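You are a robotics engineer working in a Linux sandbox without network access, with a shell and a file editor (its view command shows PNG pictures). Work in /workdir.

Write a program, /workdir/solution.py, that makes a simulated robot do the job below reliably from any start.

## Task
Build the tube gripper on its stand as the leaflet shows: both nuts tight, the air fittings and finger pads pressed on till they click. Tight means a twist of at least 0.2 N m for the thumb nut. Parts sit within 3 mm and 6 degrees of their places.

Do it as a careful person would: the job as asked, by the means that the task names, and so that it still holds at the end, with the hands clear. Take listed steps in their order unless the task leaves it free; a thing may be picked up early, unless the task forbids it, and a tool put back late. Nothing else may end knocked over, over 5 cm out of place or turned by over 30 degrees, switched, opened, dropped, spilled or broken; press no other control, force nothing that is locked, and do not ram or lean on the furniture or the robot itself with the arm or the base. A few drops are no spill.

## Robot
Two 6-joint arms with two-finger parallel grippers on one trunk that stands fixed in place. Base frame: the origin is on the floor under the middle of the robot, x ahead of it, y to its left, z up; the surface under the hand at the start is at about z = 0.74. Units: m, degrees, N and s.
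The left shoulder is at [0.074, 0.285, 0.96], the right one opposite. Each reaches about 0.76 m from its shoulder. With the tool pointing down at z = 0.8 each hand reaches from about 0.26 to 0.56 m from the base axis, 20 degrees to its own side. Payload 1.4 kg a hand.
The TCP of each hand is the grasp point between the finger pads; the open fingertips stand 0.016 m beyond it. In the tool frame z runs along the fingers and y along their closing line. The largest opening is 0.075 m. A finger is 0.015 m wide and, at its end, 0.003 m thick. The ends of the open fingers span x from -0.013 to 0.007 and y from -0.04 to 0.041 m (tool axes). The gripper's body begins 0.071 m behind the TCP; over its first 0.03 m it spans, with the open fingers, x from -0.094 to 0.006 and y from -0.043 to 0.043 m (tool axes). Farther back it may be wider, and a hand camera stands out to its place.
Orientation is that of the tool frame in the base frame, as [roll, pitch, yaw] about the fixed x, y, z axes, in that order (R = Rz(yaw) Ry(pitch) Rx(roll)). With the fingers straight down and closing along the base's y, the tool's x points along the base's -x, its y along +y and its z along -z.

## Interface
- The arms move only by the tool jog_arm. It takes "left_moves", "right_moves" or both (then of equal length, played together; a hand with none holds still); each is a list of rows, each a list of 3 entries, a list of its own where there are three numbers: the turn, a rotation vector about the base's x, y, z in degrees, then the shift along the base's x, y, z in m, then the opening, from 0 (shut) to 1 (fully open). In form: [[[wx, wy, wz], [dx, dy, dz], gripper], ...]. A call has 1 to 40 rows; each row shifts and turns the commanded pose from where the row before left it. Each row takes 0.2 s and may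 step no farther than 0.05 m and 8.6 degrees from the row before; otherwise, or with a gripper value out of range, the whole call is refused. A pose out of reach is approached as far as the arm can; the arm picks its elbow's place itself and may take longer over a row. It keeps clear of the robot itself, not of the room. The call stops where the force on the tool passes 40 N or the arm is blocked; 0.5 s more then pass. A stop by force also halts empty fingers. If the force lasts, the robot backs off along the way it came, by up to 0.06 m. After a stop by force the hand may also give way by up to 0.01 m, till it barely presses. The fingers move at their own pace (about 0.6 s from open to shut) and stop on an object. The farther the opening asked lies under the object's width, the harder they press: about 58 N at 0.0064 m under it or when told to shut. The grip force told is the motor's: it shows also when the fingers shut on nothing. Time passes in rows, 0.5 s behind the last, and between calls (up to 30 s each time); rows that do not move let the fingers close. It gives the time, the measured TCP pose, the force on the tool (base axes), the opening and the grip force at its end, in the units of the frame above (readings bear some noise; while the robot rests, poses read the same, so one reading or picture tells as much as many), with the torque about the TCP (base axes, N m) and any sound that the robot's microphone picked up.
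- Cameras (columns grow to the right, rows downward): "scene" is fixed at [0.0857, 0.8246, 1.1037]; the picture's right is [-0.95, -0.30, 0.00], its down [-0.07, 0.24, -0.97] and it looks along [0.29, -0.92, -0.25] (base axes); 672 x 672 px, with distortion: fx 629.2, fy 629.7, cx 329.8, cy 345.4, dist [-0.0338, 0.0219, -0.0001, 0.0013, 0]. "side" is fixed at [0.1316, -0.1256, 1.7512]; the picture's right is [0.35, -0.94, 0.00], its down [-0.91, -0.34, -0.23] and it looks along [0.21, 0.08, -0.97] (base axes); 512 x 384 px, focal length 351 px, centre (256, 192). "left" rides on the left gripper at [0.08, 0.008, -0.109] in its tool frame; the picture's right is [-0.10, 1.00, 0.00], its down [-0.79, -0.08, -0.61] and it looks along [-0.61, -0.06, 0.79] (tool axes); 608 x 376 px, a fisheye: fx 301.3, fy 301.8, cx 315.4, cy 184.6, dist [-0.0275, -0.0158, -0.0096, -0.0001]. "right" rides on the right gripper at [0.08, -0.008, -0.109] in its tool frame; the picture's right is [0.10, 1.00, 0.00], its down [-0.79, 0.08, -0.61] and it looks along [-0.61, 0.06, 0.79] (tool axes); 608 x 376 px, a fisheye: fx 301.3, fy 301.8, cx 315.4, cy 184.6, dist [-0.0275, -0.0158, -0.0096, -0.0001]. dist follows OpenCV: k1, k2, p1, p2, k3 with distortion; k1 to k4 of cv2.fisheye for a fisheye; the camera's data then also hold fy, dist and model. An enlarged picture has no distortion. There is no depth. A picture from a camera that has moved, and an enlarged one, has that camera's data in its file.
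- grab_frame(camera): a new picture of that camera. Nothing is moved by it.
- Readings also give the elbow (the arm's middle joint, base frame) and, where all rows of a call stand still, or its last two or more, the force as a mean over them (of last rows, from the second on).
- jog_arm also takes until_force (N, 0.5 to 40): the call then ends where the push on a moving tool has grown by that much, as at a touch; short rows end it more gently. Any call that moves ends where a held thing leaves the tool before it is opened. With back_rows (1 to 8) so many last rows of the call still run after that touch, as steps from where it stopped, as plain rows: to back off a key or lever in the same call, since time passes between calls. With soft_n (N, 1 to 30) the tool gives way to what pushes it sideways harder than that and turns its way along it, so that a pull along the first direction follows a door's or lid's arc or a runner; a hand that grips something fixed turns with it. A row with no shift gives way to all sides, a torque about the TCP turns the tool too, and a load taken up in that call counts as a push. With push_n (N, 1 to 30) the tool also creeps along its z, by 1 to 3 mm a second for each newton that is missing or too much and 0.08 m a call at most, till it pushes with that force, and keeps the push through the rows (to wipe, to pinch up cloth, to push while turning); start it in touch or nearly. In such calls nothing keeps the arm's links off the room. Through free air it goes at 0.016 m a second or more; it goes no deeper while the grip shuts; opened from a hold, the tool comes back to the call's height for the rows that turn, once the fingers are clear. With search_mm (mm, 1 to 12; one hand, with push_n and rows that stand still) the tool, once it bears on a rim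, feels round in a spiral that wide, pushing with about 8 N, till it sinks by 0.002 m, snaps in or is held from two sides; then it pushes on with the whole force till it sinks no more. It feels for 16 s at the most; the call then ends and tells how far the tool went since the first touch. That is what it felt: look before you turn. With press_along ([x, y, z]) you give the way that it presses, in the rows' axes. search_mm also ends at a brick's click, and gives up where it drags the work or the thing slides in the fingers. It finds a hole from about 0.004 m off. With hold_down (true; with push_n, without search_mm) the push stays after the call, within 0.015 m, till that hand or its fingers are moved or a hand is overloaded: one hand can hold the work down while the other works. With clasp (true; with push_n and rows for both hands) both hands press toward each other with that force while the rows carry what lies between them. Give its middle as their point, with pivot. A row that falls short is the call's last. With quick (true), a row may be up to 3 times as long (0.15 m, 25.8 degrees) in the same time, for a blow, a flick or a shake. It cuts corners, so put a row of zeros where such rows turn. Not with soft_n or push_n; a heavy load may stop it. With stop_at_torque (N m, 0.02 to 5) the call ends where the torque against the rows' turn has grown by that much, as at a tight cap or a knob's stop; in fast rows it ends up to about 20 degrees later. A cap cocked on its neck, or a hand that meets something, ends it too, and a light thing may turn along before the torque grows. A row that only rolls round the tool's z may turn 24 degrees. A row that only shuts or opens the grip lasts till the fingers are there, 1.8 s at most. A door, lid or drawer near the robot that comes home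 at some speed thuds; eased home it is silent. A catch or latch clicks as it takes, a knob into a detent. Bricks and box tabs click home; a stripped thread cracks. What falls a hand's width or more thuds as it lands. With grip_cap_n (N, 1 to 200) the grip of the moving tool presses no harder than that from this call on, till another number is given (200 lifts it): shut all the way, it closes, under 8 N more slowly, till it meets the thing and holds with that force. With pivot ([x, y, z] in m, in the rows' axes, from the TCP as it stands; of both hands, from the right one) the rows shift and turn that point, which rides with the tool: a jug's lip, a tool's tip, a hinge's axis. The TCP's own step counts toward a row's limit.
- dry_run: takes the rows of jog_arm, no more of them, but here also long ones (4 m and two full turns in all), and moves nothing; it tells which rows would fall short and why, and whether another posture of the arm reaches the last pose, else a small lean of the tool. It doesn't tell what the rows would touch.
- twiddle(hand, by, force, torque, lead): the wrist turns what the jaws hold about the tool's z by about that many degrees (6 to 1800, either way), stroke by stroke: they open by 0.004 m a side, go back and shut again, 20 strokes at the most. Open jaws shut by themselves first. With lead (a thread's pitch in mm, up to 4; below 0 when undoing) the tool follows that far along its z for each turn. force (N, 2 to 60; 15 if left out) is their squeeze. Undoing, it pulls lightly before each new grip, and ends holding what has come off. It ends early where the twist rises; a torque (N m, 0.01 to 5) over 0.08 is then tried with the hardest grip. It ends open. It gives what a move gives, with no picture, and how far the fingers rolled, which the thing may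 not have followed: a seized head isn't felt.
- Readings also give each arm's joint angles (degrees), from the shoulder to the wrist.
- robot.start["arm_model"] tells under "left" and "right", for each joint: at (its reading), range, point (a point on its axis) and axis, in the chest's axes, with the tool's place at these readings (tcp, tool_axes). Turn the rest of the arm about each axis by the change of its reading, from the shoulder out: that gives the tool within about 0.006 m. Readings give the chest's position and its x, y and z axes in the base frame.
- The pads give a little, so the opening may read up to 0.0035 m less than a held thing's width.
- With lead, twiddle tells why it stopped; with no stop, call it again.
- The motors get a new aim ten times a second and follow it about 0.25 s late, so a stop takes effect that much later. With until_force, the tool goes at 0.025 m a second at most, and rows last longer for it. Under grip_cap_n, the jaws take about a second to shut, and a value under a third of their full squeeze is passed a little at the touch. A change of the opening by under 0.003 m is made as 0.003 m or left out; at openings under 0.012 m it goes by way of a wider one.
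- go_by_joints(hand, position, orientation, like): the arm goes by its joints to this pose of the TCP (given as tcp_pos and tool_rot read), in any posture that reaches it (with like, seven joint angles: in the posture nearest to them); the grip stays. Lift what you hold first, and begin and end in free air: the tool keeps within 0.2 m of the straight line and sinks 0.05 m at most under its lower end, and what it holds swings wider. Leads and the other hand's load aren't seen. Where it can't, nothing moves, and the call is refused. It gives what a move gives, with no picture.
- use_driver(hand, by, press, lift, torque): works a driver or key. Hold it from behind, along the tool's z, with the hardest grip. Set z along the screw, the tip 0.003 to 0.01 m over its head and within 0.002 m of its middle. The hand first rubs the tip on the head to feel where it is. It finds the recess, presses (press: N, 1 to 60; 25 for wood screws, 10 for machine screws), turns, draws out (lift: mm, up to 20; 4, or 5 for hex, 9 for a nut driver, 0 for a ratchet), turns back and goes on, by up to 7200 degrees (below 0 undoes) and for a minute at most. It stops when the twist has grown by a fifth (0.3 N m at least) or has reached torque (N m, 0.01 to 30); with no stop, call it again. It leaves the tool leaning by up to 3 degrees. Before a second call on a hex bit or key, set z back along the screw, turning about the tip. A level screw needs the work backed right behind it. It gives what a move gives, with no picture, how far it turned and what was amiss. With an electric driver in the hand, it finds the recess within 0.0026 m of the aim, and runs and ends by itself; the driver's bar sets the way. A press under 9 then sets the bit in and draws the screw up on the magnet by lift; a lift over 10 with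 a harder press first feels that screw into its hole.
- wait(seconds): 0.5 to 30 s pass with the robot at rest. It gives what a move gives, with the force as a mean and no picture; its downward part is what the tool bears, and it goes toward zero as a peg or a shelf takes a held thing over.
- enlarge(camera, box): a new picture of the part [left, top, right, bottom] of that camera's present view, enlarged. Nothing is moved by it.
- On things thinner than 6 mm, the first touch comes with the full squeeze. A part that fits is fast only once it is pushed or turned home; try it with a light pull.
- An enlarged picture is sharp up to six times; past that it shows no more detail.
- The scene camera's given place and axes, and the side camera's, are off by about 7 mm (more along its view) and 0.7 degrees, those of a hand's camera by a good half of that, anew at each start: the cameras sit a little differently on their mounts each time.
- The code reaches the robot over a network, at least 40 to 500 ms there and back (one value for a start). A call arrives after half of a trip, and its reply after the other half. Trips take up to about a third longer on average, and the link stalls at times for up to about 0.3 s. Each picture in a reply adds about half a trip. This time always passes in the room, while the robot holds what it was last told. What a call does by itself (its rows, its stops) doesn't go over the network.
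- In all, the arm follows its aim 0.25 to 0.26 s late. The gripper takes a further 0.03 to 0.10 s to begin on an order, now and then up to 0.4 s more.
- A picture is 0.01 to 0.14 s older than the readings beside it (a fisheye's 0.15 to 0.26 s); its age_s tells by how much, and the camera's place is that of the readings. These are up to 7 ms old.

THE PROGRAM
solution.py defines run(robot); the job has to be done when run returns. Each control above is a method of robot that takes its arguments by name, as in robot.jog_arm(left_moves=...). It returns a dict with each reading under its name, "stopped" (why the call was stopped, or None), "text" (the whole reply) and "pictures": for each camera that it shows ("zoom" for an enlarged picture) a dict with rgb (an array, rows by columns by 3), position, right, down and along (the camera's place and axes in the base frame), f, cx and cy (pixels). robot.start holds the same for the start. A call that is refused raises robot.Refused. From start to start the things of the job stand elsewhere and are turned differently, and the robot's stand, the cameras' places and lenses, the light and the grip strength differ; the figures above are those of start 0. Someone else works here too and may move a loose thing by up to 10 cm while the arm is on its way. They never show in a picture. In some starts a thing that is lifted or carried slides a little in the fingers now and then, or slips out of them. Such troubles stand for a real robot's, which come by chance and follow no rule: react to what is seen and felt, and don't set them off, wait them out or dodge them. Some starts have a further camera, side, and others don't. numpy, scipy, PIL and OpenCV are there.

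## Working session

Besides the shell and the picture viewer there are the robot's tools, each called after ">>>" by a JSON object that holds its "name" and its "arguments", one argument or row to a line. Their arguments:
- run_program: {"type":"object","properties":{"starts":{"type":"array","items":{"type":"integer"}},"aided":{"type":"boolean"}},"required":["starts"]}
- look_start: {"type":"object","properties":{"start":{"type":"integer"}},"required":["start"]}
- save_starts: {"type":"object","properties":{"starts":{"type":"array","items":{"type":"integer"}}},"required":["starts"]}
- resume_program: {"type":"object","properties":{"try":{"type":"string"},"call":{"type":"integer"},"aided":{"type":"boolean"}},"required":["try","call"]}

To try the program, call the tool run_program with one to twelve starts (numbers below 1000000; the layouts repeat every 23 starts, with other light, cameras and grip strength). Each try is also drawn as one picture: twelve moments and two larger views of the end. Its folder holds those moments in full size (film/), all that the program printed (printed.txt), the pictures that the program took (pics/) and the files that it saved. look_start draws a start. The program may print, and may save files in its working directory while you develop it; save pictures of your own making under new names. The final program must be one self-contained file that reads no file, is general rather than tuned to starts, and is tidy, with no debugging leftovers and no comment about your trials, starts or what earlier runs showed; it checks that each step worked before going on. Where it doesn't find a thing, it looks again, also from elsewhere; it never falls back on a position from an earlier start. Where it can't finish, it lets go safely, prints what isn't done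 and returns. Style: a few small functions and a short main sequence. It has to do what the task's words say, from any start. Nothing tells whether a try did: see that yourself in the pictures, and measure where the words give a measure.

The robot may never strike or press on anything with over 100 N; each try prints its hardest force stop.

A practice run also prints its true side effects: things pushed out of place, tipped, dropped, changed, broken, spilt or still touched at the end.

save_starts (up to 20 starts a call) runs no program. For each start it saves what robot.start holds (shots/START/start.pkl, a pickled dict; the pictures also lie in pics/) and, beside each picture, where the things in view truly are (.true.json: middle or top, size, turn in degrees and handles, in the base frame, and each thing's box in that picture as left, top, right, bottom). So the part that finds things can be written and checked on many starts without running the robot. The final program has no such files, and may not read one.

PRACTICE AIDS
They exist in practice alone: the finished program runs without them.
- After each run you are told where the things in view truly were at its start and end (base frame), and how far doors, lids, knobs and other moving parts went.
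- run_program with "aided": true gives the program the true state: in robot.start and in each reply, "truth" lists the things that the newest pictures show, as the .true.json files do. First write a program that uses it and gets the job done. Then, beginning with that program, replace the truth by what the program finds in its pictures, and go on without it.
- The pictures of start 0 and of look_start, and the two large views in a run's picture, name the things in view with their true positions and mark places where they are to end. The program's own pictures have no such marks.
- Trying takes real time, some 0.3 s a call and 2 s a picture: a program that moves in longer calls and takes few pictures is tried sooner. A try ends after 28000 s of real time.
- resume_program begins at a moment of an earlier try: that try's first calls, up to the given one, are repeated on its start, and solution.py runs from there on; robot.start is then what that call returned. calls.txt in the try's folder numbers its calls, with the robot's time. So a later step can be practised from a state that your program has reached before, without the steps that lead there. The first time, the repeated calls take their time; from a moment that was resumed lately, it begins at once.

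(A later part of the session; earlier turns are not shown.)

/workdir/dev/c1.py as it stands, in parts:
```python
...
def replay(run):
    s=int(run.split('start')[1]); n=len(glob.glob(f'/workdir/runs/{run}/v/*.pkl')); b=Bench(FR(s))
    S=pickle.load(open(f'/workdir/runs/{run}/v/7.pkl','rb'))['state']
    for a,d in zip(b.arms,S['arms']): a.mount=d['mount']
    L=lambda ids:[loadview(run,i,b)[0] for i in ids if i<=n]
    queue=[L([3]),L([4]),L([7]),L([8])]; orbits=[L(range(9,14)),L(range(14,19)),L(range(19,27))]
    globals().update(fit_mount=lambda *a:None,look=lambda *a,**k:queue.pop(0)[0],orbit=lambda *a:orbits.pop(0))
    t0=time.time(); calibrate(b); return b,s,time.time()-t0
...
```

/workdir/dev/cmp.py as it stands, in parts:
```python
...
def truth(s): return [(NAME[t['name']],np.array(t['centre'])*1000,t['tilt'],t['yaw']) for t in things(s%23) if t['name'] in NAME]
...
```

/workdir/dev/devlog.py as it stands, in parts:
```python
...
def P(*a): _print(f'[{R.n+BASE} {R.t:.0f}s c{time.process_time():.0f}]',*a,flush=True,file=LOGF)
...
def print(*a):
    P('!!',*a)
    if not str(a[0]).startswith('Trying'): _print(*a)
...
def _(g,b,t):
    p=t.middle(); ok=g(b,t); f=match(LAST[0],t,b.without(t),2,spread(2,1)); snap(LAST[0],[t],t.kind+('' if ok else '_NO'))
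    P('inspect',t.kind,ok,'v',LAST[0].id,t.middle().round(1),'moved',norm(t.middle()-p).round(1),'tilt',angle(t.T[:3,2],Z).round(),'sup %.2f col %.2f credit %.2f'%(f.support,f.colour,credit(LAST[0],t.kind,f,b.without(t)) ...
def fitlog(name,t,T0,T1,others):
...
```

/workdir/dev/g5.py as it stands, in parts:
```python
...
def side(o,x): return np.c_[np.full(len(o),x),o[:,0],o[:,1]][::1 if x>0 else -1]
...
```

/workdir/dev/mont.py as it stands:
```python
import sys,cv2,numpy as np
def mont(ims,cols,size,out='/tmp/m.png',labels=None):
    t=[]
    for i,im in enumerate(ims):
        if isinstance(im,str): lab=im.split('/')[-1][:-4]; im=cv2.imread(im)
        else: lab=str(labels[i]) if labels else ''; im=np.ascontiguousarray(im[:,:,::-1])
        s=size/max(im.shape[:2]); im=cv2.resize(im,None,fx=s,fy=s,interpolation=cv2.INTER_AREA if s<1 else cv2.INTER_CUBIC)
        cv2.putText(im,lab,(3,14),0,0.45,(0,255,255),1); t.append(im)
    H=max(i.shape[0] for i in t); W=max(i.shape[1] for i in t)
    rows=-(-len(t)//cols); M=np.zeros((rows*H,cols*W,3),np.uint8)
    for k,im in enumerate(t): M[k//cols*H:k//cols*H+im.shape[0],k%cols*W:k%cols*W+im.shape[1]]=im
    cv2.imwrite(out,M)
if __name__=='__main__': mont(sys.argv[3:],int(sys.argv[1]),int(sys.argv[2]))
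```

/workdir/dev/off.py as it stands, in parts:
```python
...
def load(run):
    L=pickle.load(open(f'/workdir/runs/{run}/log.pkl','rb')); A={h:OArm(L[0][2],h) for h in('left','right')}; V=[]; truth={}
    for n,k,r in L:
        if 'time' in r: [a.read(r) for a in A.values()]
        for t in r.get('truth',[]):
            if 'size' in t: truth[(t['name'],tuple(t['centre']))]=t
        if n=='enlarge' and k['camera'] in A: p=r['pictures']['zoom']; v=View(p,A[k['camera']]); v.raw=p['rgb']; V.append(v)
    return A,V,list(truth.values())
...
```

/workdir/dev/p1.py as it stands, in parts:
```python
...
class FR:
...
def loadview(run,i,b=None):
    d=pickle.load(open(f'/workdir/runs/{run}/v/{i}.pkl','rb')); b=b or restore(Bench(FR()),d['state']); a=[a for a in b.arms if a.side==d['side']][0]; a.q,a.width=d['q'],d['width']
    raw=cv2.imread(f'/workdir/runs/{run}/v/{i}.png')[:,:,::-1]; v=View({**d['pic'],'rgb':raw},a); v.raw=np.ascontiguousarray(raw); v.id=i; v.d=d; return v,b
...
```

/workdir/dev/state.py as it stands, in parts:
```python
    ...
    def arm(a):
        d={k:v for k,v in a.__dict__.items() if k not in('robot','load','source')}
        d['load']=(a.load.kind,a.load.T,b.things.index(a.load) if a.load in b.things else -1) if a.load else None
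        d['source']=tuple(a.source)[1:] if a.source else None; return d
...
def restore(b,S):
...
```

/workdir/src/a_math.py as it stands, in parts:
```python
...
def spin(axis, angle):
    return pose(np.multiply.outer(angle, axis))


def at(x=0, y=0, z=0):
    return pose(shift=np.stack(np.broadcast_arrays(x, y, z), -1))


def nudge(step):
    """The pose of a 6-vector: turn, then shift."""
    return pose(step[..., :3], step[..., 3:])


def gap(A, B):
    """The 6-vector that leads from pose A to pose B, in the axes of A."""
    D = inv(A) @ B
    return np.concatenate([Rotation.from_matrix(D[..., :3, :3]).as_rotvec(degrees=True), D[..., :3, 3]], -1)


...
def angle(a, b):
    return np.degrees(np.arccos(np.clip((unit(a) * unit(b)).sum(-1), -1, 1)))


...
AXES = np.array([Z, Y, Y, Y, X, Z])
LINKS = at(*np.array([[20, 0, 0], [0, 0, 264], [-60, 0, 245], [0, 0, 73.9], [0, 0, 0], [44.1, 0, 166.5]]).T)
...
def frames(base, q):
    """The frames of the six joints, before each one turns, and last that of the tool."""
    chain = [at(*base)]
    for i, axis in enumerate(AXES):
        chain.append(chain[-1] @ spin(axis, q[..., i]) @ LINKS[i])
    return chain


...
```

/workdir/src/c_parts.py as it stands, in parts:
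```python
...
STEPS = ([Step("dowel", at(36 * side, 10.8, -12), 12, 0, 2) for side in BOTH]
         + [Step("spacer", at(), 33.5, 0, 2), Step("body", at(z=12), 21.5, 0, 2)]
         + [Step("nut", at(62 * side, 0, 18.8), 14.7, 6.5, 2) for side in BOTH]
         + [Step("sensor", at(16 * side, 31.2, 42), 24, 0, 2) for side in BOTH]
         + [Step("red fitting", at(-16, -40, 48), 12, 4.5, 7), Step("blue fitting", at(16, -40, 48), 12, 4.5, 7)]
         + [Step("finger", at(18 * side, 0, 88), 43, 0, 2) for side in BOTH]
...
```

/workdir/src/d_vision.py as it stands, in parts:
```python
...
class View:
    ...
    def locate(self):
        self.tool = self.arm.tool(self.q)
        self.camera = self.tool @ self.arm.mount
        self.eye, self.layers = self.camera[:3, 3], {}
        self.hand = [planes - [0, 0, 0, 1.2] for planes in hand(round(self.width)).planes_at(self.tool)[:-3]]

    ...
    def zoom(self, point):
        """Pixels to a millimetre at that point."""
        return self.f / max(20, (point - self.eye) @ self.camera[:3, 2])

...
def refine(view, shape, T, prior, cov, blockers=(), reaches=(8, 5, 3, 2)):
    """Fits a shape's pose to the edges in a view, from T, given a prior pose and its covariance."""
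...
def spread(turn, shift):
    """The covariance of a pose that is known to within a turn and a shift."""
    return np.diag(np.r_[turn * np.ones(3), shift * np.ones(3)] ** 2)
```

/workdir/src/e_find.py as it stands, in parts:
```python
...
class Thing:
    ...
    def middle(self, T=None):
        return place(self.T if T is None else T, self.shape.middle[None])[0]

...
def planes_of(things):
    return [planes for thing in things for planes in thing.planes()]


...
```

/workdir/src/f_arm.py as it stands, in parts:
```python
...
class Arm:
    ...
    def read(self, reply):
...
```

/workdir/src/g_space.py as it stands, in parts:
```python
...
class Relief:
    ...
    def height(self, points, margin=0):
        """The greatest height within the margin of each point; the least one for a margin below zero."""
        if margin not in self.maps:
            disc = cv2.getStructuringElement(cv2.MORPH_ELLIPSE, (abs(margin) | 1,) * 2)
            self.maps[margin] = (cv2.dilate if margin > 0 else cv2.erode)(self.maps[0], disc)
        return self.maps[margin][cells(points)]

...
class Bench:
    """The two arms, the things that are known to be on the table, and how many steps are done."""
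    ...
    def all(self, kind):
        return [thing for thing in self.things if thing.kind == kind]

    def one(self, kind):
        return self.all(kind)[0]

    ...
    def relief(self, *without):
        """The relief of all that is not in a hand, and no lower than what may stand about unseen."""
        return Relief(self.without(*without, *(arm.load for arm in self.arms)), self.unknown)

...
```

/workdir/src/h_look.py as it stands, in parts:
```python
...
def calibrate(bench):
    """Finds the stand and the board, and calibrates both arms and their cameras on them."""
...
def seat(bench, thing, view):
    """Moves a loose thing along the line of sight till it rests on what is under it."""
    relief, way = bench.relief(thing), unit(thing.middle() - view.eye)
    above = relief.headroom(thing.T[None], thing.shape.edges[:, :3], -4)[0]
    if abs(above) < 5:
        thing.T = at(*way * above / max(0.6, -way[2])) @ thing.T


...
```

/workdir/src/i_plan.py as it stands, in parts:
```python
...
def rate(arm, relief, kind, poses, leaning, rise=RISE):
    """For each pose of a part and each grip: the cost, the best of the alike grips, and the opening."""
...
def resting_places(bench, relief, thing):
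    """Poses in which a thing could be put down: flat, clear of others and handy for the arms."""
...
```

```bash
cd /workdir && cat > /tmp/a.py <<'EOF'
exec(open('/workdir/dev/cmp.py').read().split("if __name__=='__main__':\n  for")[0])
for run,n in (('034_start0',257),('034_start10',264),('034_start12',281)):
    b=restore(Bench(FR()),pickle.load(open(f'/workdir/runs/{run}/ck/{n}.pkl','rb'))); t=b.one('dowel'); rel=b.relief(t); seat=b.one('stand').T@STEPS[1].seat
    print(run,t.middle(),angle(t.T[:3,2],Z),len(b.all('dowel')),rel.height(t.middle(),30))
    for a in b.arms: print('  here',rate(a,rel,'dowel',t.T[None],50)[0].min(),'there',rate(a,rel,'dowel',seat[None],30,32)[0].min())
    R=resting_places(b,rel,t); print(R.shape,np.unique(angle(R[:,:3,2],Z).round()))
EOF
python /tmp/a.py; rm -f /tmp/m.png; python dev/mont.py 4 400 runs/034_start8/s/05[4-9]* runs/034_start8/s/06[0-1]*
```

```text
034_start0 [381.93 293.52 753.12] 83.26443404375205 1 867.8527
  here inf there 3.4895645450974613e-05
  here inf there 3.4895645450974613e-05
(35, 4, 4) [ 0. 90.]
034_start10 [539.77 273.61 753.07] 91.0309423386747 1 781.8826
  here inf there 7.501493883495689e-05
  here inf there 2.7635713932840673
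(28, 4, 4) [ 0. 90.]
034_start12 [299.08 256.42 749.78] 90.77743074874104 1 783.9799
  here inf there 0.0004384703401046834
  here inf there 1.0081571804672942
(35, 4, 4) [ 0. 90.]
```

View /tmp/m.png

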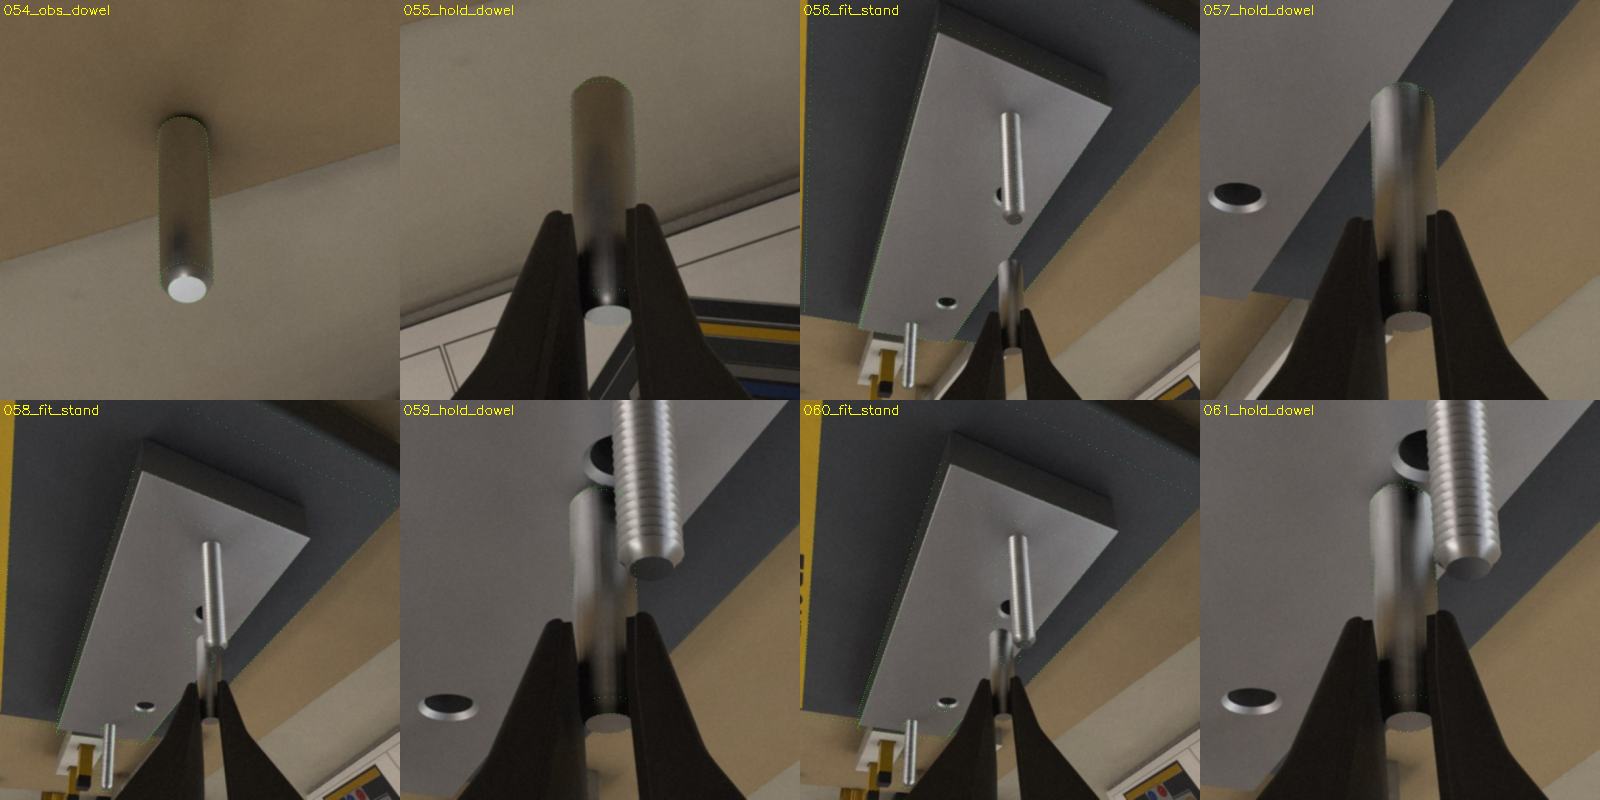

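```bash
cd /workdir && grep -h "inspect dowel" runs/034_start{0,10,12}/log.txt | cut -c1-140 | head -40; rm -f /tmp/m.png; python dev/mont.py 2 700 runs/034_start8/s/05[68]*
```

```text
[163 287s c60] inspect dowel True v 50 [312.8 250.9 772.9] moved 13.3 tilt 93.0 sup 0.61 col 1.00 credit 0.38
[167 296s c61] inspect dowel False v 51 [ 543.  -287.6  748.5] moved 0.0 tilt 92.0 sup 0.58 col 1.00 credit -0.87
[170 299s c61] inspect dowel True v 52 [ 465.5 -127.5  765.8] moved 11.9 tilt 0.0 sup 0.82 col 1.00 credit 0.30
[189 334s c67] inspect dowel True v 58 [313.5 251.  772.8] moved 12.4 tilt 92.0 sup 0.61 col 1.00 credit 0.35
[224 400s c77] inspect dowel True v 66 [381.9 293.5 753.1] moved 29.4 tilt 83.0 sup 0.78 col 1.00 credit 0.25
[156 268s c56] inspect dowel False v 48 [ 555.3 -125.5  739.8] moved 0.0 tilt 81.0 sup 0.21 col 1.00 credit -0.23
[165 283s c58] inspect dowel False v 51 [579.6 -73.4 763.2] moved 26.1 tilt 89.0 sup 0.12 col 1.00 credit -0.41
[169 292s c58] inspect dowel False v 52 [520.1 476.2 750. ] moved 0.0 tilt 91.0 sup 0.47 col 1.00 credit -0.98
[172 298s c59] inspect dowel True v 53 [322.8 183.4 765.9] moved 5.1 tilt 0.0 sup 0.82 col 1.00 credit 0.33
[175 301s c59] inspect dowel False v 54 [304.4 356.7 748.6] moved 0.0 tilt 90.0 sup 0.38 col 1.00 credit -1.07
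[179 310s c60] inspect dowel False v 55 [ 542.5 -114.   754.3] moved 0.0 tilt 88.0 sup 0.23 col 1.00 credit -1.28
[182 314s c60] inspect dowel False v 56 [296.9 -20.3 751. ] moved 0.0 tilt 93.0 sup 0.57 col 1.00 credit 0.05
[185 319s c61] inspect dowel False v 57 [ 608.2 -105.7  744.7] moved 0.0 tilt 92.0 sup 0.02 col 1.00 credit -0.48
[189 330s c61] inspect dowel False v 58 [605.3 147.7 763.1] moved 0.0 tilt 87.0 sup 0.09 col 1.00 credit -0.14
[199 352s c66] inspect dowel False v 61 [588.4 -75.  761.4] moved 24.1 tilt 88.0 sup 0.20 col 1.00 credit -0.31
[202 358s c67] inspect dowel False v 62 [ 602.2 -132.6  753.3] moved 0.0 tilt 88.0 sup 0.27 col 1.00 credit -0.08
[232 411s c75] inspect dowel True v 71 [539.8 273.6 753.1] moved 18.9 tilt 91.0 sup 0.78 col 1.00 credit 0.34
[168 317s c60] inspect dowel False v 52 [ 542.4 -134.3  739. ] moved 0.0 tilt 94.0 sup 0.16 col 1.00 credit -0.35
[171 321s c61] inspect dowel False v 53 [573.6 -54.4 743.9] moved 0.0 tilt 90.0 sup 0.01 col 1.00 credit -1.44
[174 327s c61] inspect dowel True v 54 [284.3 143.1 765.9] moved 5.1 tilt 0.0 sup 0.78 col 1.00 credit 0.26
[178 340s c61] inspect dowel False v 55 [ 280.2 -102.4  746.5] moved 0.0 tilt 88.0 sup 0.07 col 1.00 credit -0.44
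[181 344s c62] inspect dowel True v 56 [555.1 -34.6 771.8] moved 12.2 tilt 0.0 sup 0.83 col 1.00 credit 0.31
[238 427s c69] inspect dowel True v 67 [299.1 256.4 749.8] moved 12.7 tilt 91.0 sup 0.54 col 1.00 credit 0.31
```

View /tmp/m.png

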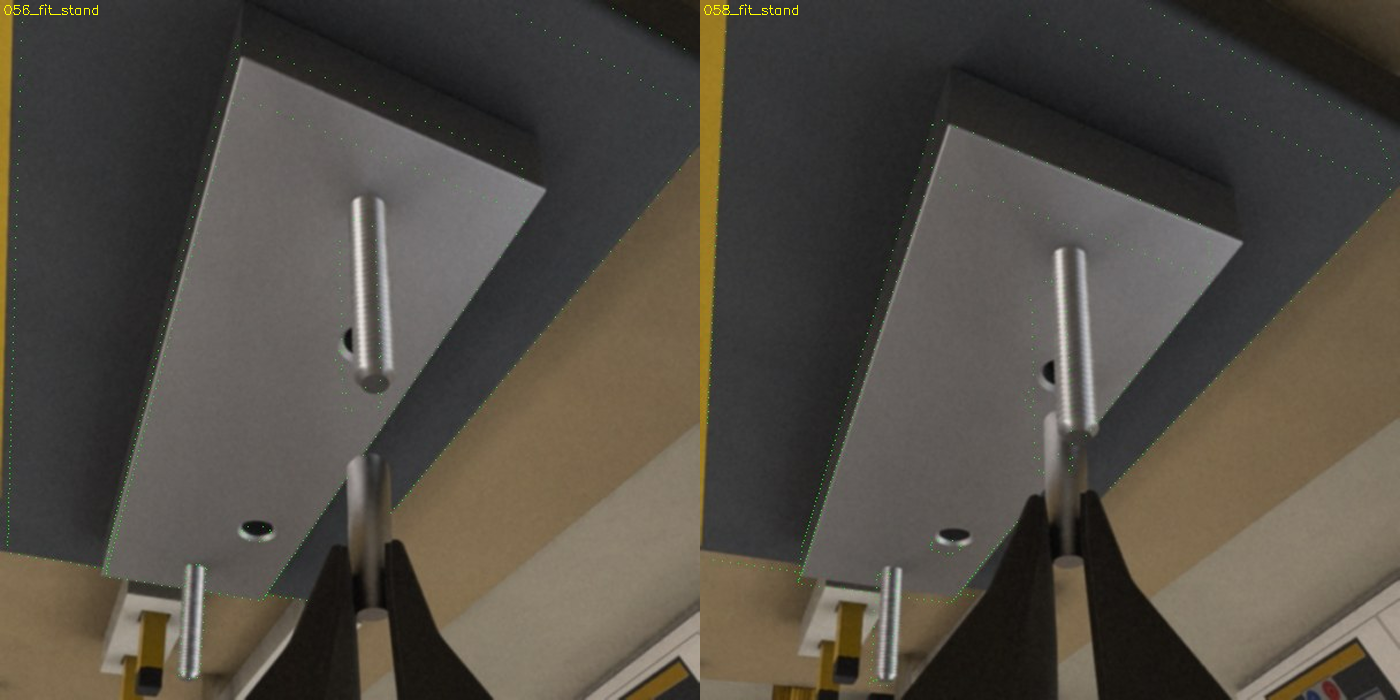

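```bash
cd /workdir && cat > /tmp/a.py <<'EOF'
exec(open('/workdir/dev/cmp.py').read().split("if __name__=='__main__':\n  for")[0])
run='034_start8'; rng=np.random.default_rng(0)
b0=loadview(run,56)[1]; S0=b0.one('stand').T
print(open(f'/workdir/runs/{run}/log.txt').readline())
for i in (56,58,60,62):
    v,b=loadview(run,i); st=b.one('stand'); bl=planes_of([b.arms[0].load]); t0=time.time()
    fs=[refine(v,st.shape,S0@nudge(rng.normal(size=6)*[.5,.5,1,5,5,4]),S0,spread(2,8),bl,(16,12,8,5,3,2)) for _ in range(40)]
    fs.sort(key=lambda f:-f.merit); print(i,[('%.2f'%f.support) for f in fs[:40:4]],gap(S0,fs[0].T).round(1),v.zoom(st.middle()),(time.time()-t0)/40)
    f=refine(v,st.shape,S0,S0,spread([0.4, 0.4, 1], [3, 3, 2]),bl); print('    plain',f.support,gap(S0,f.T).round(1))
    f=refine(v,st.shape,S0,S0,spread([0.4, 0.4, 1], [3, 3, 2]),bl,(30,20,12,8,5,3,2)); print('    wide',f.support,gap(S0,f.T).round(1))
EOF
python /tmp/a.py
```

```text
[75 107s c25] stand [471.8 126.4 781.5] yaw -88.7 tilt 0.3 awk 0.3 [array([ 4.2,  1. ,  1.1,  4.4,  1. , -0.9]), array([ 3.3, -0.2, -0.1, -1.6,  0.9,  3. ])]

56 ['0.77', '0.54', '0.50', '0.49', '0.44', '0.39', '0.29', '0.22', '0.16', '0.19'] [ 0.2 -0.3  0.2 -8.  -2.6 -2. ] 3.8744400790880698 0.031479877233505246
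    plain 0.19974548014906612 [-0.2  0.3 -0.1 -0.8 -1.1  0.4]
    wide 0.4398715519392687 [-0.1  0.8  0.7 -1.4 -2.1 -2.6]
58 ['0.72', '0.50', '0.49', '0.46', '0.45', '0.33', '0.26', '0.21', '0.21', '0.26'] [ 0.  -0.2  0.2 -7.3 -3.3 -1.8] 3.7988175458454863 0.02597586512565613
    plain 0.24859037333855685 [-0.3  0.1 -0.4 -1.2 -0.9  0.8]
    wide 0.4030369983489761 [ 0.   1.   0.4  0.1 -3.  -2.9]
60 ['0.72', '0.52', '0.50', '0.34', '0.28', '0.25', '0.24', '0.16', '0.21', '0.15'] [ 0.1 -0.3  0.1 -6.5 -3.4 -1. ] 3.8134853403878544 0.02397890090942383
    plain 0.25644682724997486 [-0.3  0.6 -0.3 -0.1 -1.   0.3]
    wide 0.5005013776714934 [-0.   0.9  0.3  1.2 -3.2 -1.9]
62 ['0.74', '0.74', '0.52', '0.45', '0.38', '0.36', '0.28', '0.28', '0.25', '0.21'] [ 0.1 -0.3  0.1 -7.4 -3.2 -0.8] 3.8190383393550986 0.02317965030670166
    plain 0.2925975115754189 [ 0.   0.2  0.  -0.6 -0.9 -0. ]
    wide 0.5202379865603093 [-0.   0.6  0.3  0.  -3.1 -1.5]
```

```bash
cd /workdir && head -qn1 runs/03[34]_start*/log.txt | cut -c1-190; cat > dev/c2.py <<'EOF'
# offline replay of calibration on saved views (new view order)
exec(open('/workdir/dev/cmp.py').read().split("if __name__=='__main__':\n  for")[0])
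def replay(run):
    s=int(run.split('start')[1]); b=Bench(FR(s%23 if s%23<20 else 0))
    S=pickle.load(open(f'/workdir/runs/{run}/v/7.pkl','rb'))['state']
    for a,d in zip(b.arms,S['arms']): a.mount=d['mount']
    L=lambda ids:[loadview(run,i,b)[0] for i in ids]
    queue=[L([3]),L([4]),L([7]),L([8])]; orbits=[L(range(9,14)),L(range(14,19)),L(range(19,24))]
    globals().update(fit_mount=lambda *a:None,look=lambda *a,**k:queue.pop(0)[0],orbit=lambda *a:orbits.pop(0))
    calibrate(b); return b,s
_C=Calibration; CAL=[]
class Calibration(_C):
    def __init__(s,a): super().__init__(a); CAL[:]=[s]
def resid(C):
    for (v,m),(T,cov) in C.sightings.items():
        v.locate(); e=gap(T,inv(v.camera)@m.T); f=refine(v,m.shape,v.camera@T,v.camera@T,spread(.01,.01),(),(2,))
        print(v.id,v.arm.side[0],m.kind,'sup %.2f'%f.support,'chi %.0f'%(e@inv(cov+spread(.1,.7))@e),e.round(1),np.sqrt(np.diag(cov)).round(1))
if __name__=='__main__':
    b,s=replay(sys.argv[1]); print(b.one('stand').T[:3,3],[a.offset for a in b.arms]); resid(CAL[0])
EOF
python dev/c2.py 034_start8
```

```text
[75 105s c17] stand [418.3  -2.8 781.8] yaw -89.8 tilt 0.2 awk 0.4 [array([-0.3, -0.1,  0.1,  1.3,  0.3,  0.3]), array([ 0.3, -0.1,  0.2,  2.2,  1.5, -1.2])]
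[75 104s c18] stand [488.5 186.7 781.8] yaw -93.8 tilt 0.1 awk 0.1 [array([-0.8, -0.5, -0.2, -2.4,  1.2,  1.2]), array([-2. ,  0.1,  0.1,  1.2, -0.9,  0.7])]
[75 114s c18] stand [447.8 172.2 781.7] yaw -88.2 tilt 0.2 awk 0.0 [array([-0.3, -0.3, -0.1, -0.9,  0.9, -5.4]), array([-0.6, -0.2,  0.3,  0.8,  1.7, -0. ])]
[75 103s c17] stand [473.5 125.  781.7] yaw -89.0 tilt 0.2 awk 0.4 [array([ 4. ,  1.5,  0.3,  4.7,  1.1, -0.8]), array([ 3.1, -0.3,  0. , -1.6,  1. ,  3. ])]
[75 109s c23] stand [418.6  -2.4 781.9] yaw -89.8 tilt 0.1 awk 0.4 [array([-0.3, -0.2,  0.2,  1.3,  0.3,  0.5]), array([ 0.3, -0.1,  0.1,  2.1,  1.5, -1.1])]
[75 107s c25] stand [488.8 186.3 781.8] yaw -93.9 tilt 0.1 awk 0.1 [array([-0.9, -0.5, -0.2, -2.5,  1.1,  1.2]), array([-2. ,  0.2, -0.1,  1.4, -0.8,  0.7])]
[75 118s c23] stand [447.3 171.7 781.4] yaw -88.1 tilt 0.2 awk 0.0 [array([-0.3, -0.4,  0.1, -1. ,  1.1, -5.6]), array([-0.6, -0.3,  0.5,  0.8,  1.8, -0. ])]
[75 110s c26] stand [461.   61.5 781.8] yaw -89.9 tilt 0.1 awk 1.3 [array([-0.2, -0.5,  0.5,  2.3,  0.5, -0.9]), array([-1.4,  0.7,  0. ,  4.9,  0.8,  2. ])]
[75 107s c25] stand [471.8 126.4 781.5] yaw -88.7 tilt 0.3 awk 0.3 [array([ 4.2,  1. ,  1.1,  4.4,  1. , -0.9]), array([ 3.3, -0.2, -0.1, -1.6,  0.9,  3. ])]
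[471.82 126.42 781.53] [array([ 4.17,  0.97,  1.12,  4.41,  1.04, -0.93]), array([ 3.27, -0.2 , -0.09, -1.56,  0.91,  3.03])]
3 l stand sup 0.79 chi 6 [ 0.4 -0.5  0.2  0.5  2.2  0. ] [0.7 0.9 0.4 0.9 1.2 2.4]
4 l stand sup 0.78 chi 2 [-0.3  0.2  0.1 -0.5 -0.8  0.7] [0.5 0.5 0.2 0.3 0.4 0.9]
7 r stand sup 0.84 chi 38 [ 0.3  0.3 -0.1 -2.1  1.4  3.8] [0.5 0.6 0.3 1.2 0.9 1.6]
8 r stand sup 0.87 chi 3 [ 0.1  0.2  0.2 -1.1  0.   0.3] [0.4 0.3 0.2 0.5 0.6 0.9]
9 r stand sup 0.79 chi 5 [-0.3  0.1  0.   0.1 -0.8 -1.2] [0.2 0.1 0.1 0.2 0.1 0.3]
10 r stand sup 0.80 chi 19 [-0.3 -0.  -0.2  2.1  1.  -1.3] [0.2 0.1 0.1 0.2 0.1 0.3]
11 r stand sup 0.78 chi 8 [-0.  -0.3 -0.   1.8 -0.8  0.2] [0.2 0.2 0.1 0.3 0.4 0.5]
12 r stand sup 0.78 chi 14 [-0.  -0.2 -0.   1.5  0.  -2.1] [0.2 0.3 0.3 0.2 0.3 0.3]
13 r stand sup 0.78 chi 17 [-0.  -0.3 -0.   1.4  0.1 -2.5] [0.2 0.3 0.3 0.2 0.3 0.3]
14 l stand sup 0.82 chi 26 [ 0.1 -0.1 -0.1 -2.7 -2.  -1.2] [0.3 0.3 0.1 0.1 0.1 0.3]
15 l stand sup 0.76 chi 27 [-0.  -0.2  0.  -3.3  1.4 -0.6] [0.2 0.3 0.2 0.1 0.3 0.4]
16 l stand sup 0.74 chi 36 [-0.2  0.  -0.2  3.8  1.9  0.2] [0.2 0.2 0.2 0.2 0.5 0.4]
17 l stand sup 0.65 chi 9 [ 0.  -0.  -0.2  0.6 -0.8  1.6] [0.3 0.3 0.1 0.2 0.1 0.4]
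18 l stand sup 0.62 chi 66 [ 0.6 -1.4  0.3  1.2 -3.2  0.7] [0.3 0.2 0.1 0.2 0.1 0.4]
3 l board sup 0.63 chi 18 [-0.2  0.5  0.4 -0.4  2.5 -0.1] [0.3 0.4 0.1 0.2 0.3 1.5]
4 l board sup 0.66 chi 5 [-0.2  0.2  0.2 -0.2  0.1 -0.5] [0.2 0.1 0.1 0.3 0.1 0.5]
7 r board sup 0.76 chi 25 [ 0.1  0.4  0.1 -1.4  2.   3.2] [0.3 0.2 0.1 0.2 0.4 1.1]
8 r board sup 0.79 chi 7 [-0.1  0.1  0.1 -1.4  0.   1. ] [0.2 0.1 0.1 0.3 0.2 0.3]
9 r board sup 0.65 chi 4 [-0.1 -0.2  0.1  0.3 -0.1  0.3] [0.1 0.1 0.1 0.2 0.2 0.3]
10 r board sup 0.61 chi 17 [ 0.  -0.2 -0.2  2.   1.6 -0. ] [0.1 0.1 0.1 0.2 0.2 0.3]
11 r board sup 0.73 chi 16 [-0.1 -0.5 -0.3  1.6 -1.5  1.5] [0.1 0.1 0.1 0.3 0.5 0.4]
12 r board sup 0.68 chi 6 [ 0.4 -0.1  0.1  1.   0.9 -3.3] [0.3 0.2 0.4 0.9 2.  2.1]
13 r board sup 0.69 chi 9 [ 0.4 -0.2  0.1  0.9  0.9 -3.7] [0.3 0.2 0.4 0.9 2.1 2.2]
14 l board sup 0.66 chi 19 [ 0.2 -0.  -0.2 -2.7 -0.8 -0.5] [0.2 0.1 0.1 0.2 0.2 0.2]
15 l board sup 0.73 chi 31 [-0.5 -0.3  0.  -2.2  1.4  1.5] [0.3 0.1 0.2 1.5 0.8 1.2]
16 l board sup 0.65 chi 16 [0.1 0.3 0.3 1.8 0.5 0.9] [0.2 0.1 0.1 0.2 0.3 0.5]
17 l board sup 0.77 chi 46 [ 0.3  0.5 -0.2  5.  -0.1  1. ] [0.1 0.1 0.1 0.7 0.3 0.3]
18 l board sup 0.74 chi 19 [ 0.4  0.3  0.1  2.  -1.8  0.2] [0.2 0.2 0.1 0.2 0.3 0.4]
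19 r board sup 0.72 chi 39 [ 1.1 -0.1 -0.2 -0.8  2.4 -1.5] [0.2 0.2 0.1 0.1 0.2 0.8]
20 r board sup 0.59 chi 27 [ 1.1 -0.4 -0.2 -1.3  1.5 -1.2] [0.2 0.2 0.1 0.4 0.4 1.1]
21 r board sup 0.70 chi 16 [ 0.3  0.2 -0.1  0.2  1.   1.9] [0.2 0.1 0.1 0.1 0.5 0.7]
22 r board sup 0.68 chi 3 [-0.  -0.2 -0.3 -0.4  0.7  0.1] [0.1 0.2 0.2 0.3 0.8 1. ]
23 r board sup 0.80 chi 9 [-0.1 -0.3 -0.1 -1.7  0.2 -1.6] [0.2 0.2 0.1 0.2 0.5 1.1]
```

```bash
cd /workdir && cat > dev/c3.py <<'EOF'
exec(open('/workdir/dev/c2.py').read().split("if __name__=='__main__':\n    b,s")[0])
for run in sys.argv[1:]:
    b,s=replay(run); C=CAL[0]; qs={}
    for i in range(1,24):
        d=pickle.load(open(f'/workdir/runs/{run}/v/{i}.pkl','rb')); qs[i]=(d['side'],d['q'])
    out=[]
    for (v,m),(T,cov) in C.sightings.items():
        prev=[q for i,(sd,q) in qs.items() if i<v.id and sd==v.arm.side][-1] if qs[v.id-1][0]==v.arm.side else v.arm.rest
        out.append(dict(id=v.id,arm=b.arms.index(v.arm),mark=C.marks.index(m),T=T,cov=cov,q=v.q,prev=prev))
    pickle.dump(dict(S=out,mounts=C.mounts,guesses=C.guesses,doubts=C.doubts,marks=[m.T for m in C.marks]),open(f'/tmp/cal_{run}.pkl','wb'))
EOF
(python dev/c3.py 034_start8 034_start0 034_start14 &  python dev/c3.py 034_start10 034_start12 033_start8; wait)
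cat > dev/c4.py <<'EOF'
exec(open('/workdir/dev/cmp.py').read().split("if __name__=='__main__':\n  for")[0])
def grav(q):
    ch=frames(np.zeros(3),q); P=[c[...,:3,3] for c in ch]; tq=np.zeros(q.shape)
    for k,m in ((1,1.0),(2,1.0),(3,.5),(4,.4),(5,.9)):
        c=(P[k]+P[k+1])/2 if k<5 else P[5]+(P[6]-P[5])*.3
        for j in range(k+1): tq[:,j]+=((ch[j][...,:3,:3]@AXES[j])*np.cross(c-P[j],[0,0,-9.81*m])).sum(-1)/1000
    return tq
def fit(D,terms):
    S=D['S']; seen=np.array([s['T'] for s in S]); arms=np.array([s['arm'] for s in S]); marks=np.array([s['mark'] for s in S]); q=np.array([s['q'] for s in S])
    sg=np.tanh((q-np.array([s['prev'] for s in S]))/1.0); g=grav(q); bases=np.array([[60,300,960],[60,-300,960]],float)[arms]
    F={'lash':(sg,.4),'lash1':(sg*[1,0,0,0,0,0],.4),'flex':(g/[1,6,3,.7,.5,.5],.6),'scale':((q-[0,30,90,45,0,0])/60,.6),'gsign':(np.tanh(g*20)*[0,0,0,1,1,1],.4),'sin2':(np.sin(np.radians(2*q)),.4),'cos2':(np.cos(np.radians(2*q)),.4)}
    names=[t for t in terms if t in F]; doubts=list(D['doubts'])
    for t in names: doubts+=[F[t][1]]*12
    if 'base' in terms: doubts+=[.4,.4,.01,2,2,2]*2
    if 'links' in terms: doubts+=[1.5]*36
    def misfit(x):
        own=x[:24].reshape(2,12)[arms]; poses=D['guesses']@nudge(x[24:36].reshape(-1,6)); qq=q+own[:,:6]; k=36
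        for t in names: qq=qq+F[t][0]*x[k:k+12].reshape(2,6)[arms]; k+=12
        T=at(*bases.T)
        if 'base' in terms: T=T@nudge(x[k:k+12].reshape(2,6)[arms]); k+=12
        for i in range(6):
            T=T@spin(AXES[i],qq[:,i])@LINKS[i]
            if 'links' in terms: T=T@at(*x[k:k+36].reshape(2,6,3)[arms,i].T)
        return gap(seen,inv(T@nudge(own[:,6:])@D['mounts'][arms])@poses[marks])
    x=np.zeros(len(doubts)); prior=np.array(doubts)**-2.
    for r in range(5):
        E=misfit(x); J=np.stack([misfit(x+s)-E for s in np.eye(len(x))/1e3],-1)*1e3; tot,pull=np.diag(prior),-prior*x; chi=[]
        for a,e,rows,s in zip(arms,E,J,S):
            play=.1*rows[:,12*a:12*a+6]; w=inv(s['cov']+play@play.T); chi.append(e@w@e); w/=1+(r>1)*chi[-1]/15; tot,pull=tot+rows.T@w@rows,pull-rows.T@w@e
        x+=solve(tot,pull)
    ev=15*np.log1p(np.array(chi)/15).sum()+x@(prior*x)+np.linalg.slogdet(tot/prior)[1]
    return ev,x,np.sqrt((E[marks==0,3:]**2).sum(1).mean()),(D['guesses'][0]@nudge(x[24:30]))[:3,3]
if __name__=='__main__':
  for run in ('034_start8','034_start0','034_start10','034_start12','034_start14'):
    D=pickle.load(open(f'/tmp/cal_{run}.pkl','rb')); print(run,end=' ')
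    for terms in eval(sys.argv[1]):
        ev,x,rms,p=fit(D,terms); print('+'.join(terms),'%.0f/%.1f'%(ev,rms),end=' | ')
    st=[t for t in truth(int(run.split('start')[1])) if t[0]=='stand'][0]; print('\n    err',(p-(at(*st[1])@spin(Z,st[3])@at(0,10.2))[:3,3]).round(),x[[0,1,2,3,4,5,12,13,14,15,16,17]].round(1),x[36:].round(1)[:24])
EOF
python dev/c4.py "[[],['flex'],['scale'],['gsign'],['sin2','cos2'],['base'],['links'],['lash1'],['lash']]"
```

```text
034_start8  482/2.9 | flex 466/2.2 | scale 466/2.3 | gsign 485/2.8 | sin2+cos2 474/2.0 | base 466/2.4 | links 406/1.8 | lash1 479/2.8 | lash 500/2.4 | 
    err [-15.  24.  -1.] [ 4.1  1.   1.1  4.4  1.1 -0.8  3.3 -0.1 -0.3 -1.4  0.9  3. ] [-0.2 -0.1 -0.1  0.1 -0.1 -0.1 -0.   0.1  0.2  0.1  0.   0. ]
034_start0  359/1.6 | flex 337/1.2 | scale 343/1.1 | gsign 363/1.7 | sin2+cos2 356/1.0 | base 322/1.0 | links 320/1.1 | lash1 357/1.6 | lash 365/1.3 | 
    err [-7. -3. -0.] [-0.3  0.  -0.2  1.6  0.3  0.4  0.3  0.1 -0.2  2.4  1.5 -1.3] [-0.1  0.2  0.3  0.  -0.1  0.1 -0.1  0.2  0.2 -0.  -0.1 -0. ]
034_start10  327/2.7 | flex 309/1.9 | scale 311/1.8 | gsign 330/2.6 | sin2+cos2 325/1.7 | base 309/2.1 | links 303/2.0 | lash1 329/2.6 | lash 349/2.1 | 
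    err [ 10. -10.  -0.] [-0.8 -0.5 -0.3 -2.3  1.2  1.1 -1.9  0.2 -0.2  1.5 -0.8  0.7] [-0.1  0.2  0.2 -0.  -0.1  0.  -0.1  0.1  0.1  0.1  0.   0. ]
034_start12  377/3.6 | flex 355/3.2 | scale 359/3.1 | gsign 386/3.6 | sin2+cos2 372/3.1 | base 354/3.2 | links 355/3.2 | lash1 379/3.6 | lash 392/3.3 | 
    err [ 4. -9. -0.] [-0.3 -0.4 -0.  -0.8  1.1 -5.7 -0.5 -0.2  0.3  0.9  1.8 -0. ] [-0.1  0.2  0.2  0.1 -0.1  0.1 -0.   0.1  0.2  0.1  0.1  0. ]
034_start14  353/2.3 | flex 343/1.6 | scale 356/1.5 | gsign 360/2.3 | sin2+cos2 367/1.3 | base 326/1.6 | links 342/1.7 | lash1 356/2.2 | lash 371/1.5 | 
    err [-11.  -6.  -0.] [-0.2 -0.4  0.3  2.4  0.5 -0.8 -1.4  0.8 -0.2  5.   0.7  2.1] [-0.1  0.2  0.4  0.2 -0.   0.  -0.1  0.   0.1  0.1 -0.1 -0. ]
```

```bash
cd /workdir && python - <<'EOF'
s=open('dev/c4.py').read()
s=s.replace("    def misfit(x):","    if 'focal' in terms: doubts+=[1,1]\n    def misfit(x):")
s=s.replace("        return gap(seen,","        sn=seen.copy()\n        if 'focal' in terms:\n            sn[:,2,3]*=1+x[-2:][arms]/100\n        return gap(sn,")
s=s.replace("doubts+=[.4,.4,.01,2,2,2]*2","doubts+=[.7,.7,.01,4,4,4]*2").replace("doubts+=[1.5]*36","doubts+=[2.5]*36")
s=s.replace("x[36:].round(1)[:24])","'\\n',x[36:].round(1)[:48].reshape(-1,6).tolist() if len(x[36:])%6==0 else x[36:].round(1))")
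open('dev/c4.py','w').write(s)
EOF
python dev/c4.py "[['focal'],['base','focal'],['links','focal'],['links','flex'],['links','base'],['base'],['links']]"
```

```text
034_start8 focal 420/2.4 | base+focal 407/1.8 | links+focal 411/1.8 | links+flex 407/1.5 | links+base 405/1.6 | base 465/2.3 | links 408/1.8 | 
    err [-15.  22.  -0.] [ 4.3  0.9  0.6  4.6  1.  -0.5  2.8  0.2 -0.1 -1.9  1.   2.7] 
 [[-1.5, -0.5, 0.4, 0.9, -0.5, 0.2], [-0.6, -0.5, 0.2, 1.7, -0.5, -0.6], [1.7, -1.2, 2.1, -4.0, -0.8, 2.1], [-0.9, 0.3, 0.9, 1.0, 0.3, 0.9], [0.9, 0.3, -1.4, 0.5, 0.3, -0.6], [0.5, 1.9, -1.6, 0.3, 0.3, -1.6]]
034_start0 focal 348/1.6 | base+focal 315/0.9 | links+focal 331/1.1 | links+flex 337/1.0 | links+base 328/1.0 | base 317/0.9 | links 328/1.0 | 
    err [-9. -2.  0.] [ 0.4  0.5  0.2  0.6  0.3  1.3  0.3  0.3  0.4  1.6  1.5 -1. ] 
 [[-1.6, -0.9, 1.5, 0.9, -0.9, 0.9], [0.2, -0.9, 0.3, 1.4, -0.9, -2.0], [1.4, -2.0, -1.2, 0.1, -0.5, -1.2], [-0.5, 0.1, 0.4, -0.1, 0.1, 1.7], [0.4, 0.1, -0.2, 0.5, 0.1, -1.2], [0.5, 0.5, -1.0, 0.2, -0.1, -1.0]]
034_start10 focal 325/2.6 | base+focal 310/2.0 | links+focal 314/2.0 | links+flex 312/1.8 | links+base 314/1.8 | base 309/2.0 | links 312/2.0 | 
    err [ 8. -9.  0.] [-0.4 -0.1 -0.1 -2.9  1.2  1.6 -2.2  0.3  0.1  1.1 -0.8  0.5] 
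 [[-0.5, -0.6, 0.8, 0.0, -0.6, 0.6], [1.6, -0.6, -1.2, 0.4, -0.6, -1.2], [0.4, -0.0, -1.5, -0.3, -0.3, -1.5], [-0.3, 0.9, -0.1, 0.7, 0.9, 0.1], [-0.5, 0.9, 0.8, -0.1, 0.9, -2.5], [-0.1, 0.3, -0.6, 1.3, -0.2, -0.6]]
034_start12 focal 371/3.6 | base+focal 352/3.2 | links+focal 366/3.1 | links+flex 363/3.0 | links+base 357/3.0 | base 352/3.1 | links 364/3.1 | 
    err [  2. -10.  -0.] [ 0.1  0.1  0.1 -1.4  1.1 -5.2 -0.6  0.2  0.3  0.5  1.9  0.1] 
 [[-2.3, -0.4, 0.1, 0.1, -0.4, 1.3], [0.9, -0.4, 0.2, 0.7, -0.4, -1.4], [0.7, -2.1, -1.2, -0.3, -0.7, -1.2], [-1.3, 0.2, 0.4, -0.2, 0.2, 0.8], [0.7, 0.2, -0.6, 0.3, 0.2, -1.5], [0.3, 0.2, -1.0, 1.0, -0.5, -1.0]]
034_start14 focal 350/2.3 | base+focal 325/1.6 | links+focal 347/1.5 | links+flex 348/1.3 | links+base 340/1.3 | base 324/1.5 | links 346/1.5 | 
    err [-15.  -9.  -0.] [-0.6  0.4  0.3  1.6  0.5 -0.9 -1.2  1.   0.3  4.4  0.7  2.4] 
 [[-1.8, -0.1, 1.3, 0.3, -0.1, 0.3], [-0.1, -0.1, 0.9, 1.7, -0.1, -2.7], [1.7, -1.6, -1.2, -0.0, -0.2, -1.2], [-0.3, -0.4, -1.1, 2.0, -0.4, -0.6], [-1.0, -0.4, -1.7, 2.3, -0.4, -3.1], [2.3, -1.2, -1.5, 0.6, 0.5, -1.5]]
```

```bash
cd /workdir && python dev/c4.py "[['base','focal','flex'],['base','focal','scale'],['base','focal','lash1'],['base','focal']]"
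```

```text
034_start8 base+focal+flex 406/1.5 | base+focal+scale 415/1.5 | base+focal+lash1 409/1.7 | base+focal 407/1.8 | 
    err [-13.  17.  -0.] [ 3.3  0.5  0.7  4.9  1.4 -0.6  2.2  0.3  0.4 -2.2  0.5  3.2] 
 [ 0.5  0.   0.   3.5  1.  -0.2 -0.2 -0.6  0.  -4.7 -0.5  3.2  1.8 -0.3]
034_start0 base+focal+flex 320/0.9 | base+focal+scale 335/0.9 | base+focal+lash1 314/0.8 | base+focal 315/0.9 | 
    err [-8. -3.  0.] [-0.2  0.4  1.   0.2  1.   0.5  0.3  0.1  1.2  0.9  1.4 -1. ] 
 [ 0.4 -0.8 -0.   0.3  0.6  4.8 -0.1  0.1  0.   0.4 -0.5  6.  -0.3 -0.5]
034_start10 base+focal+flex 310/1.8 | base+focal+scale 316/1.7 | base+focal+lash1 312/2.0 | base+focal 310/2.0 | 
    err [ 9. -8.  0.] [-0.7  0.1  0.6 -3.5  1.5  1.1 -1.6  0.5  0.3  1.  -1.2  1. ] 
 [ 0.4 -0.4 -0.  -2.3  1.4  5.4 -0.  -0.6 -0.   2.3 -1.3  0.4 -0.2 -0.4]
034_start12 base+focal+flex 350/3.2 | base+focal+scale 360/3.0 | base+focal+lash1 352/3.2 | base+focal 352/3.2 | 
    err [  3. -10.  -0.] [-0.6 -0.1  0.7 -1.8  1.6 -6.  -0.3  0.2  0.9  0.3  1.5  0.3] 
 [ 0.7 -0.2 -0.  -0.8  2.8  4.2  0.  -0.6 -0.   0.8 -2.3  1.9 -0.2 -0.4]
034_start14 base+focal+flex 333/1.3 | base+focal+scale 345/1.4 | base+focal+lash1 324/1.4 | base+focal 325/1.6 | 
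    err [-13.  -6.  -0.] [-0.6 -0.1  0.9  1.6  1.  -1.4 -0.9  0.7  0.4  4.7  0.3  2.6] 
 [ 0.4 -0.4 -0.  -0.6  3.7  3.1 -0.3 -0.4 -0.   1.8 -3.9  0.2 -0.3 -0.3]
```

```bash
cd /workdir && grep "inspect dowel True" runs/034_start14/log.txt runs/034_start8/log.txt | cut -c15-150; rm -f /tmp/m.png; python dev/mont.py 4 380 runs/034_start0/s/0{50,66}* runs/034_start10/s/071* runs/034_start12/s/067*
```

```text
14/log.txt:[166 297s c63] inspect dowel True v 51 [367.2 172.3 765.9] moved 2.2 tilt 0.0 sup 0.79 col 1.00 credit 0.39
14/log.txt:[179 322s c66] inspect dowel True v 55 [341.3 114.6 770.9] moved 24.8 tilt 1.0 sup 0.56 col 1.00 credit 0.33
14/log.txt:[248 431s c77] inspect dowel True v 68 [383.7 224.1 754.2] moved 6.7 tilt 88.0 sup 0.98 col 1.00 credit 0.45
14/log.txt:[292 493s c86] inspect dowel True v 76 [382.9 313.3 754.2] moved 2.7 tilt 89.0 sup 0.72 col 1.00 credit 0.49
14/log.txt:[329 547s c94] inspect dowel True v 84 [383.8 314.6 754.3] moved 8.3 tilt 88.0 sup 0.97 col 1.00 credit 0.67
14/log.txt:[362 601s c103] inspect dowel True v 91 [383.4 313.2 754.9] moved 4.2 tilt 86.0 sup 0.74 col 1.00 credit 0.51
14/log.txt:[395 650s c110] inspect dowel True v 98 [386.4 312.3 754.7] moved 2.8 tilt 94.0 sup 0.69 col 1.00 credit 0.46
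14/log.txt:[474 772s c127] inspect dowel True v 120 [ 404.1 -105.2  766. ] moved 4.6 tilt 0.0 sup 0.82 col 1.00 credit 0.46
14/log.txt:[541 870s c134] inspect dowel True v 133 [ 458.5 -138.8  754.2] moved 5.4 tilt 91.0 sup 0.44 col 1.00 credit 0.21
14/log.txt:[583 941s c143] inspect dowel True v 145 [ 521.6 -230.7  754.9] moved 5.7 tilt 94.0 sup 0.44 col 1.00 credit 0.21
14/log.txt:[607 982s c150] inspect dowel True v 153 [562.3 -81.2 756.1] moved 9.9 tilt 90.0 sup 0.46 col 1.00 credit 0.18
8/log.txt:[165 299s c62] inspect dowel True v 50 [578.2 123.8 765.9] moved 6.6 tilt 2.0 sup 0.80 col 1.00 credit 0.32
8/log.txt:[174 315s c64] inspect dowel True v 53 [270.  215.4 774.1] moved 30.5 tilt 1.0 sup 0.60 col 1.00 credit 0.37
8/log.txt:[334 494s c75] inspect dowel True v 71 [586.6 121.  765.9] moved 6.2 tilt 0.0 sup 0.84 col 1.00 credit 0.35
8/log.txt:[364 540s c84] inspect dowel True v 79 [524.5  44.2 763. ] moved 43.4 tilt 88.0 sup 0.43 col 1.00 credit -0.10
8/log.txt:[382 579s c92] inspect dowel True v 85 [388.2 286.6 754.5] moved 8.8 tilt 88.0 sup 0.76 col 1.00 credit 0.23
8/log.txt:[403 615s c99] inspect dowel True v 92 [433.9 376.8 755.3] moved 12.9 tilt 85.0 sup 0.47 col 1.00 credit 0.24
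8/log.txt:[457 706s c114] inspect dowel True v 110 [385.2 374.  755.2] moved 8.3 tilt 86.0 sup 0.71 col 1.00 credit 0.18
8/log.txt:[494 768s c123] inspect dowel True v 120 [488.5 351.2 760.7] moved 20.2 tilt 83.0 sup 0.31 col 1.00 credit -0.07
```

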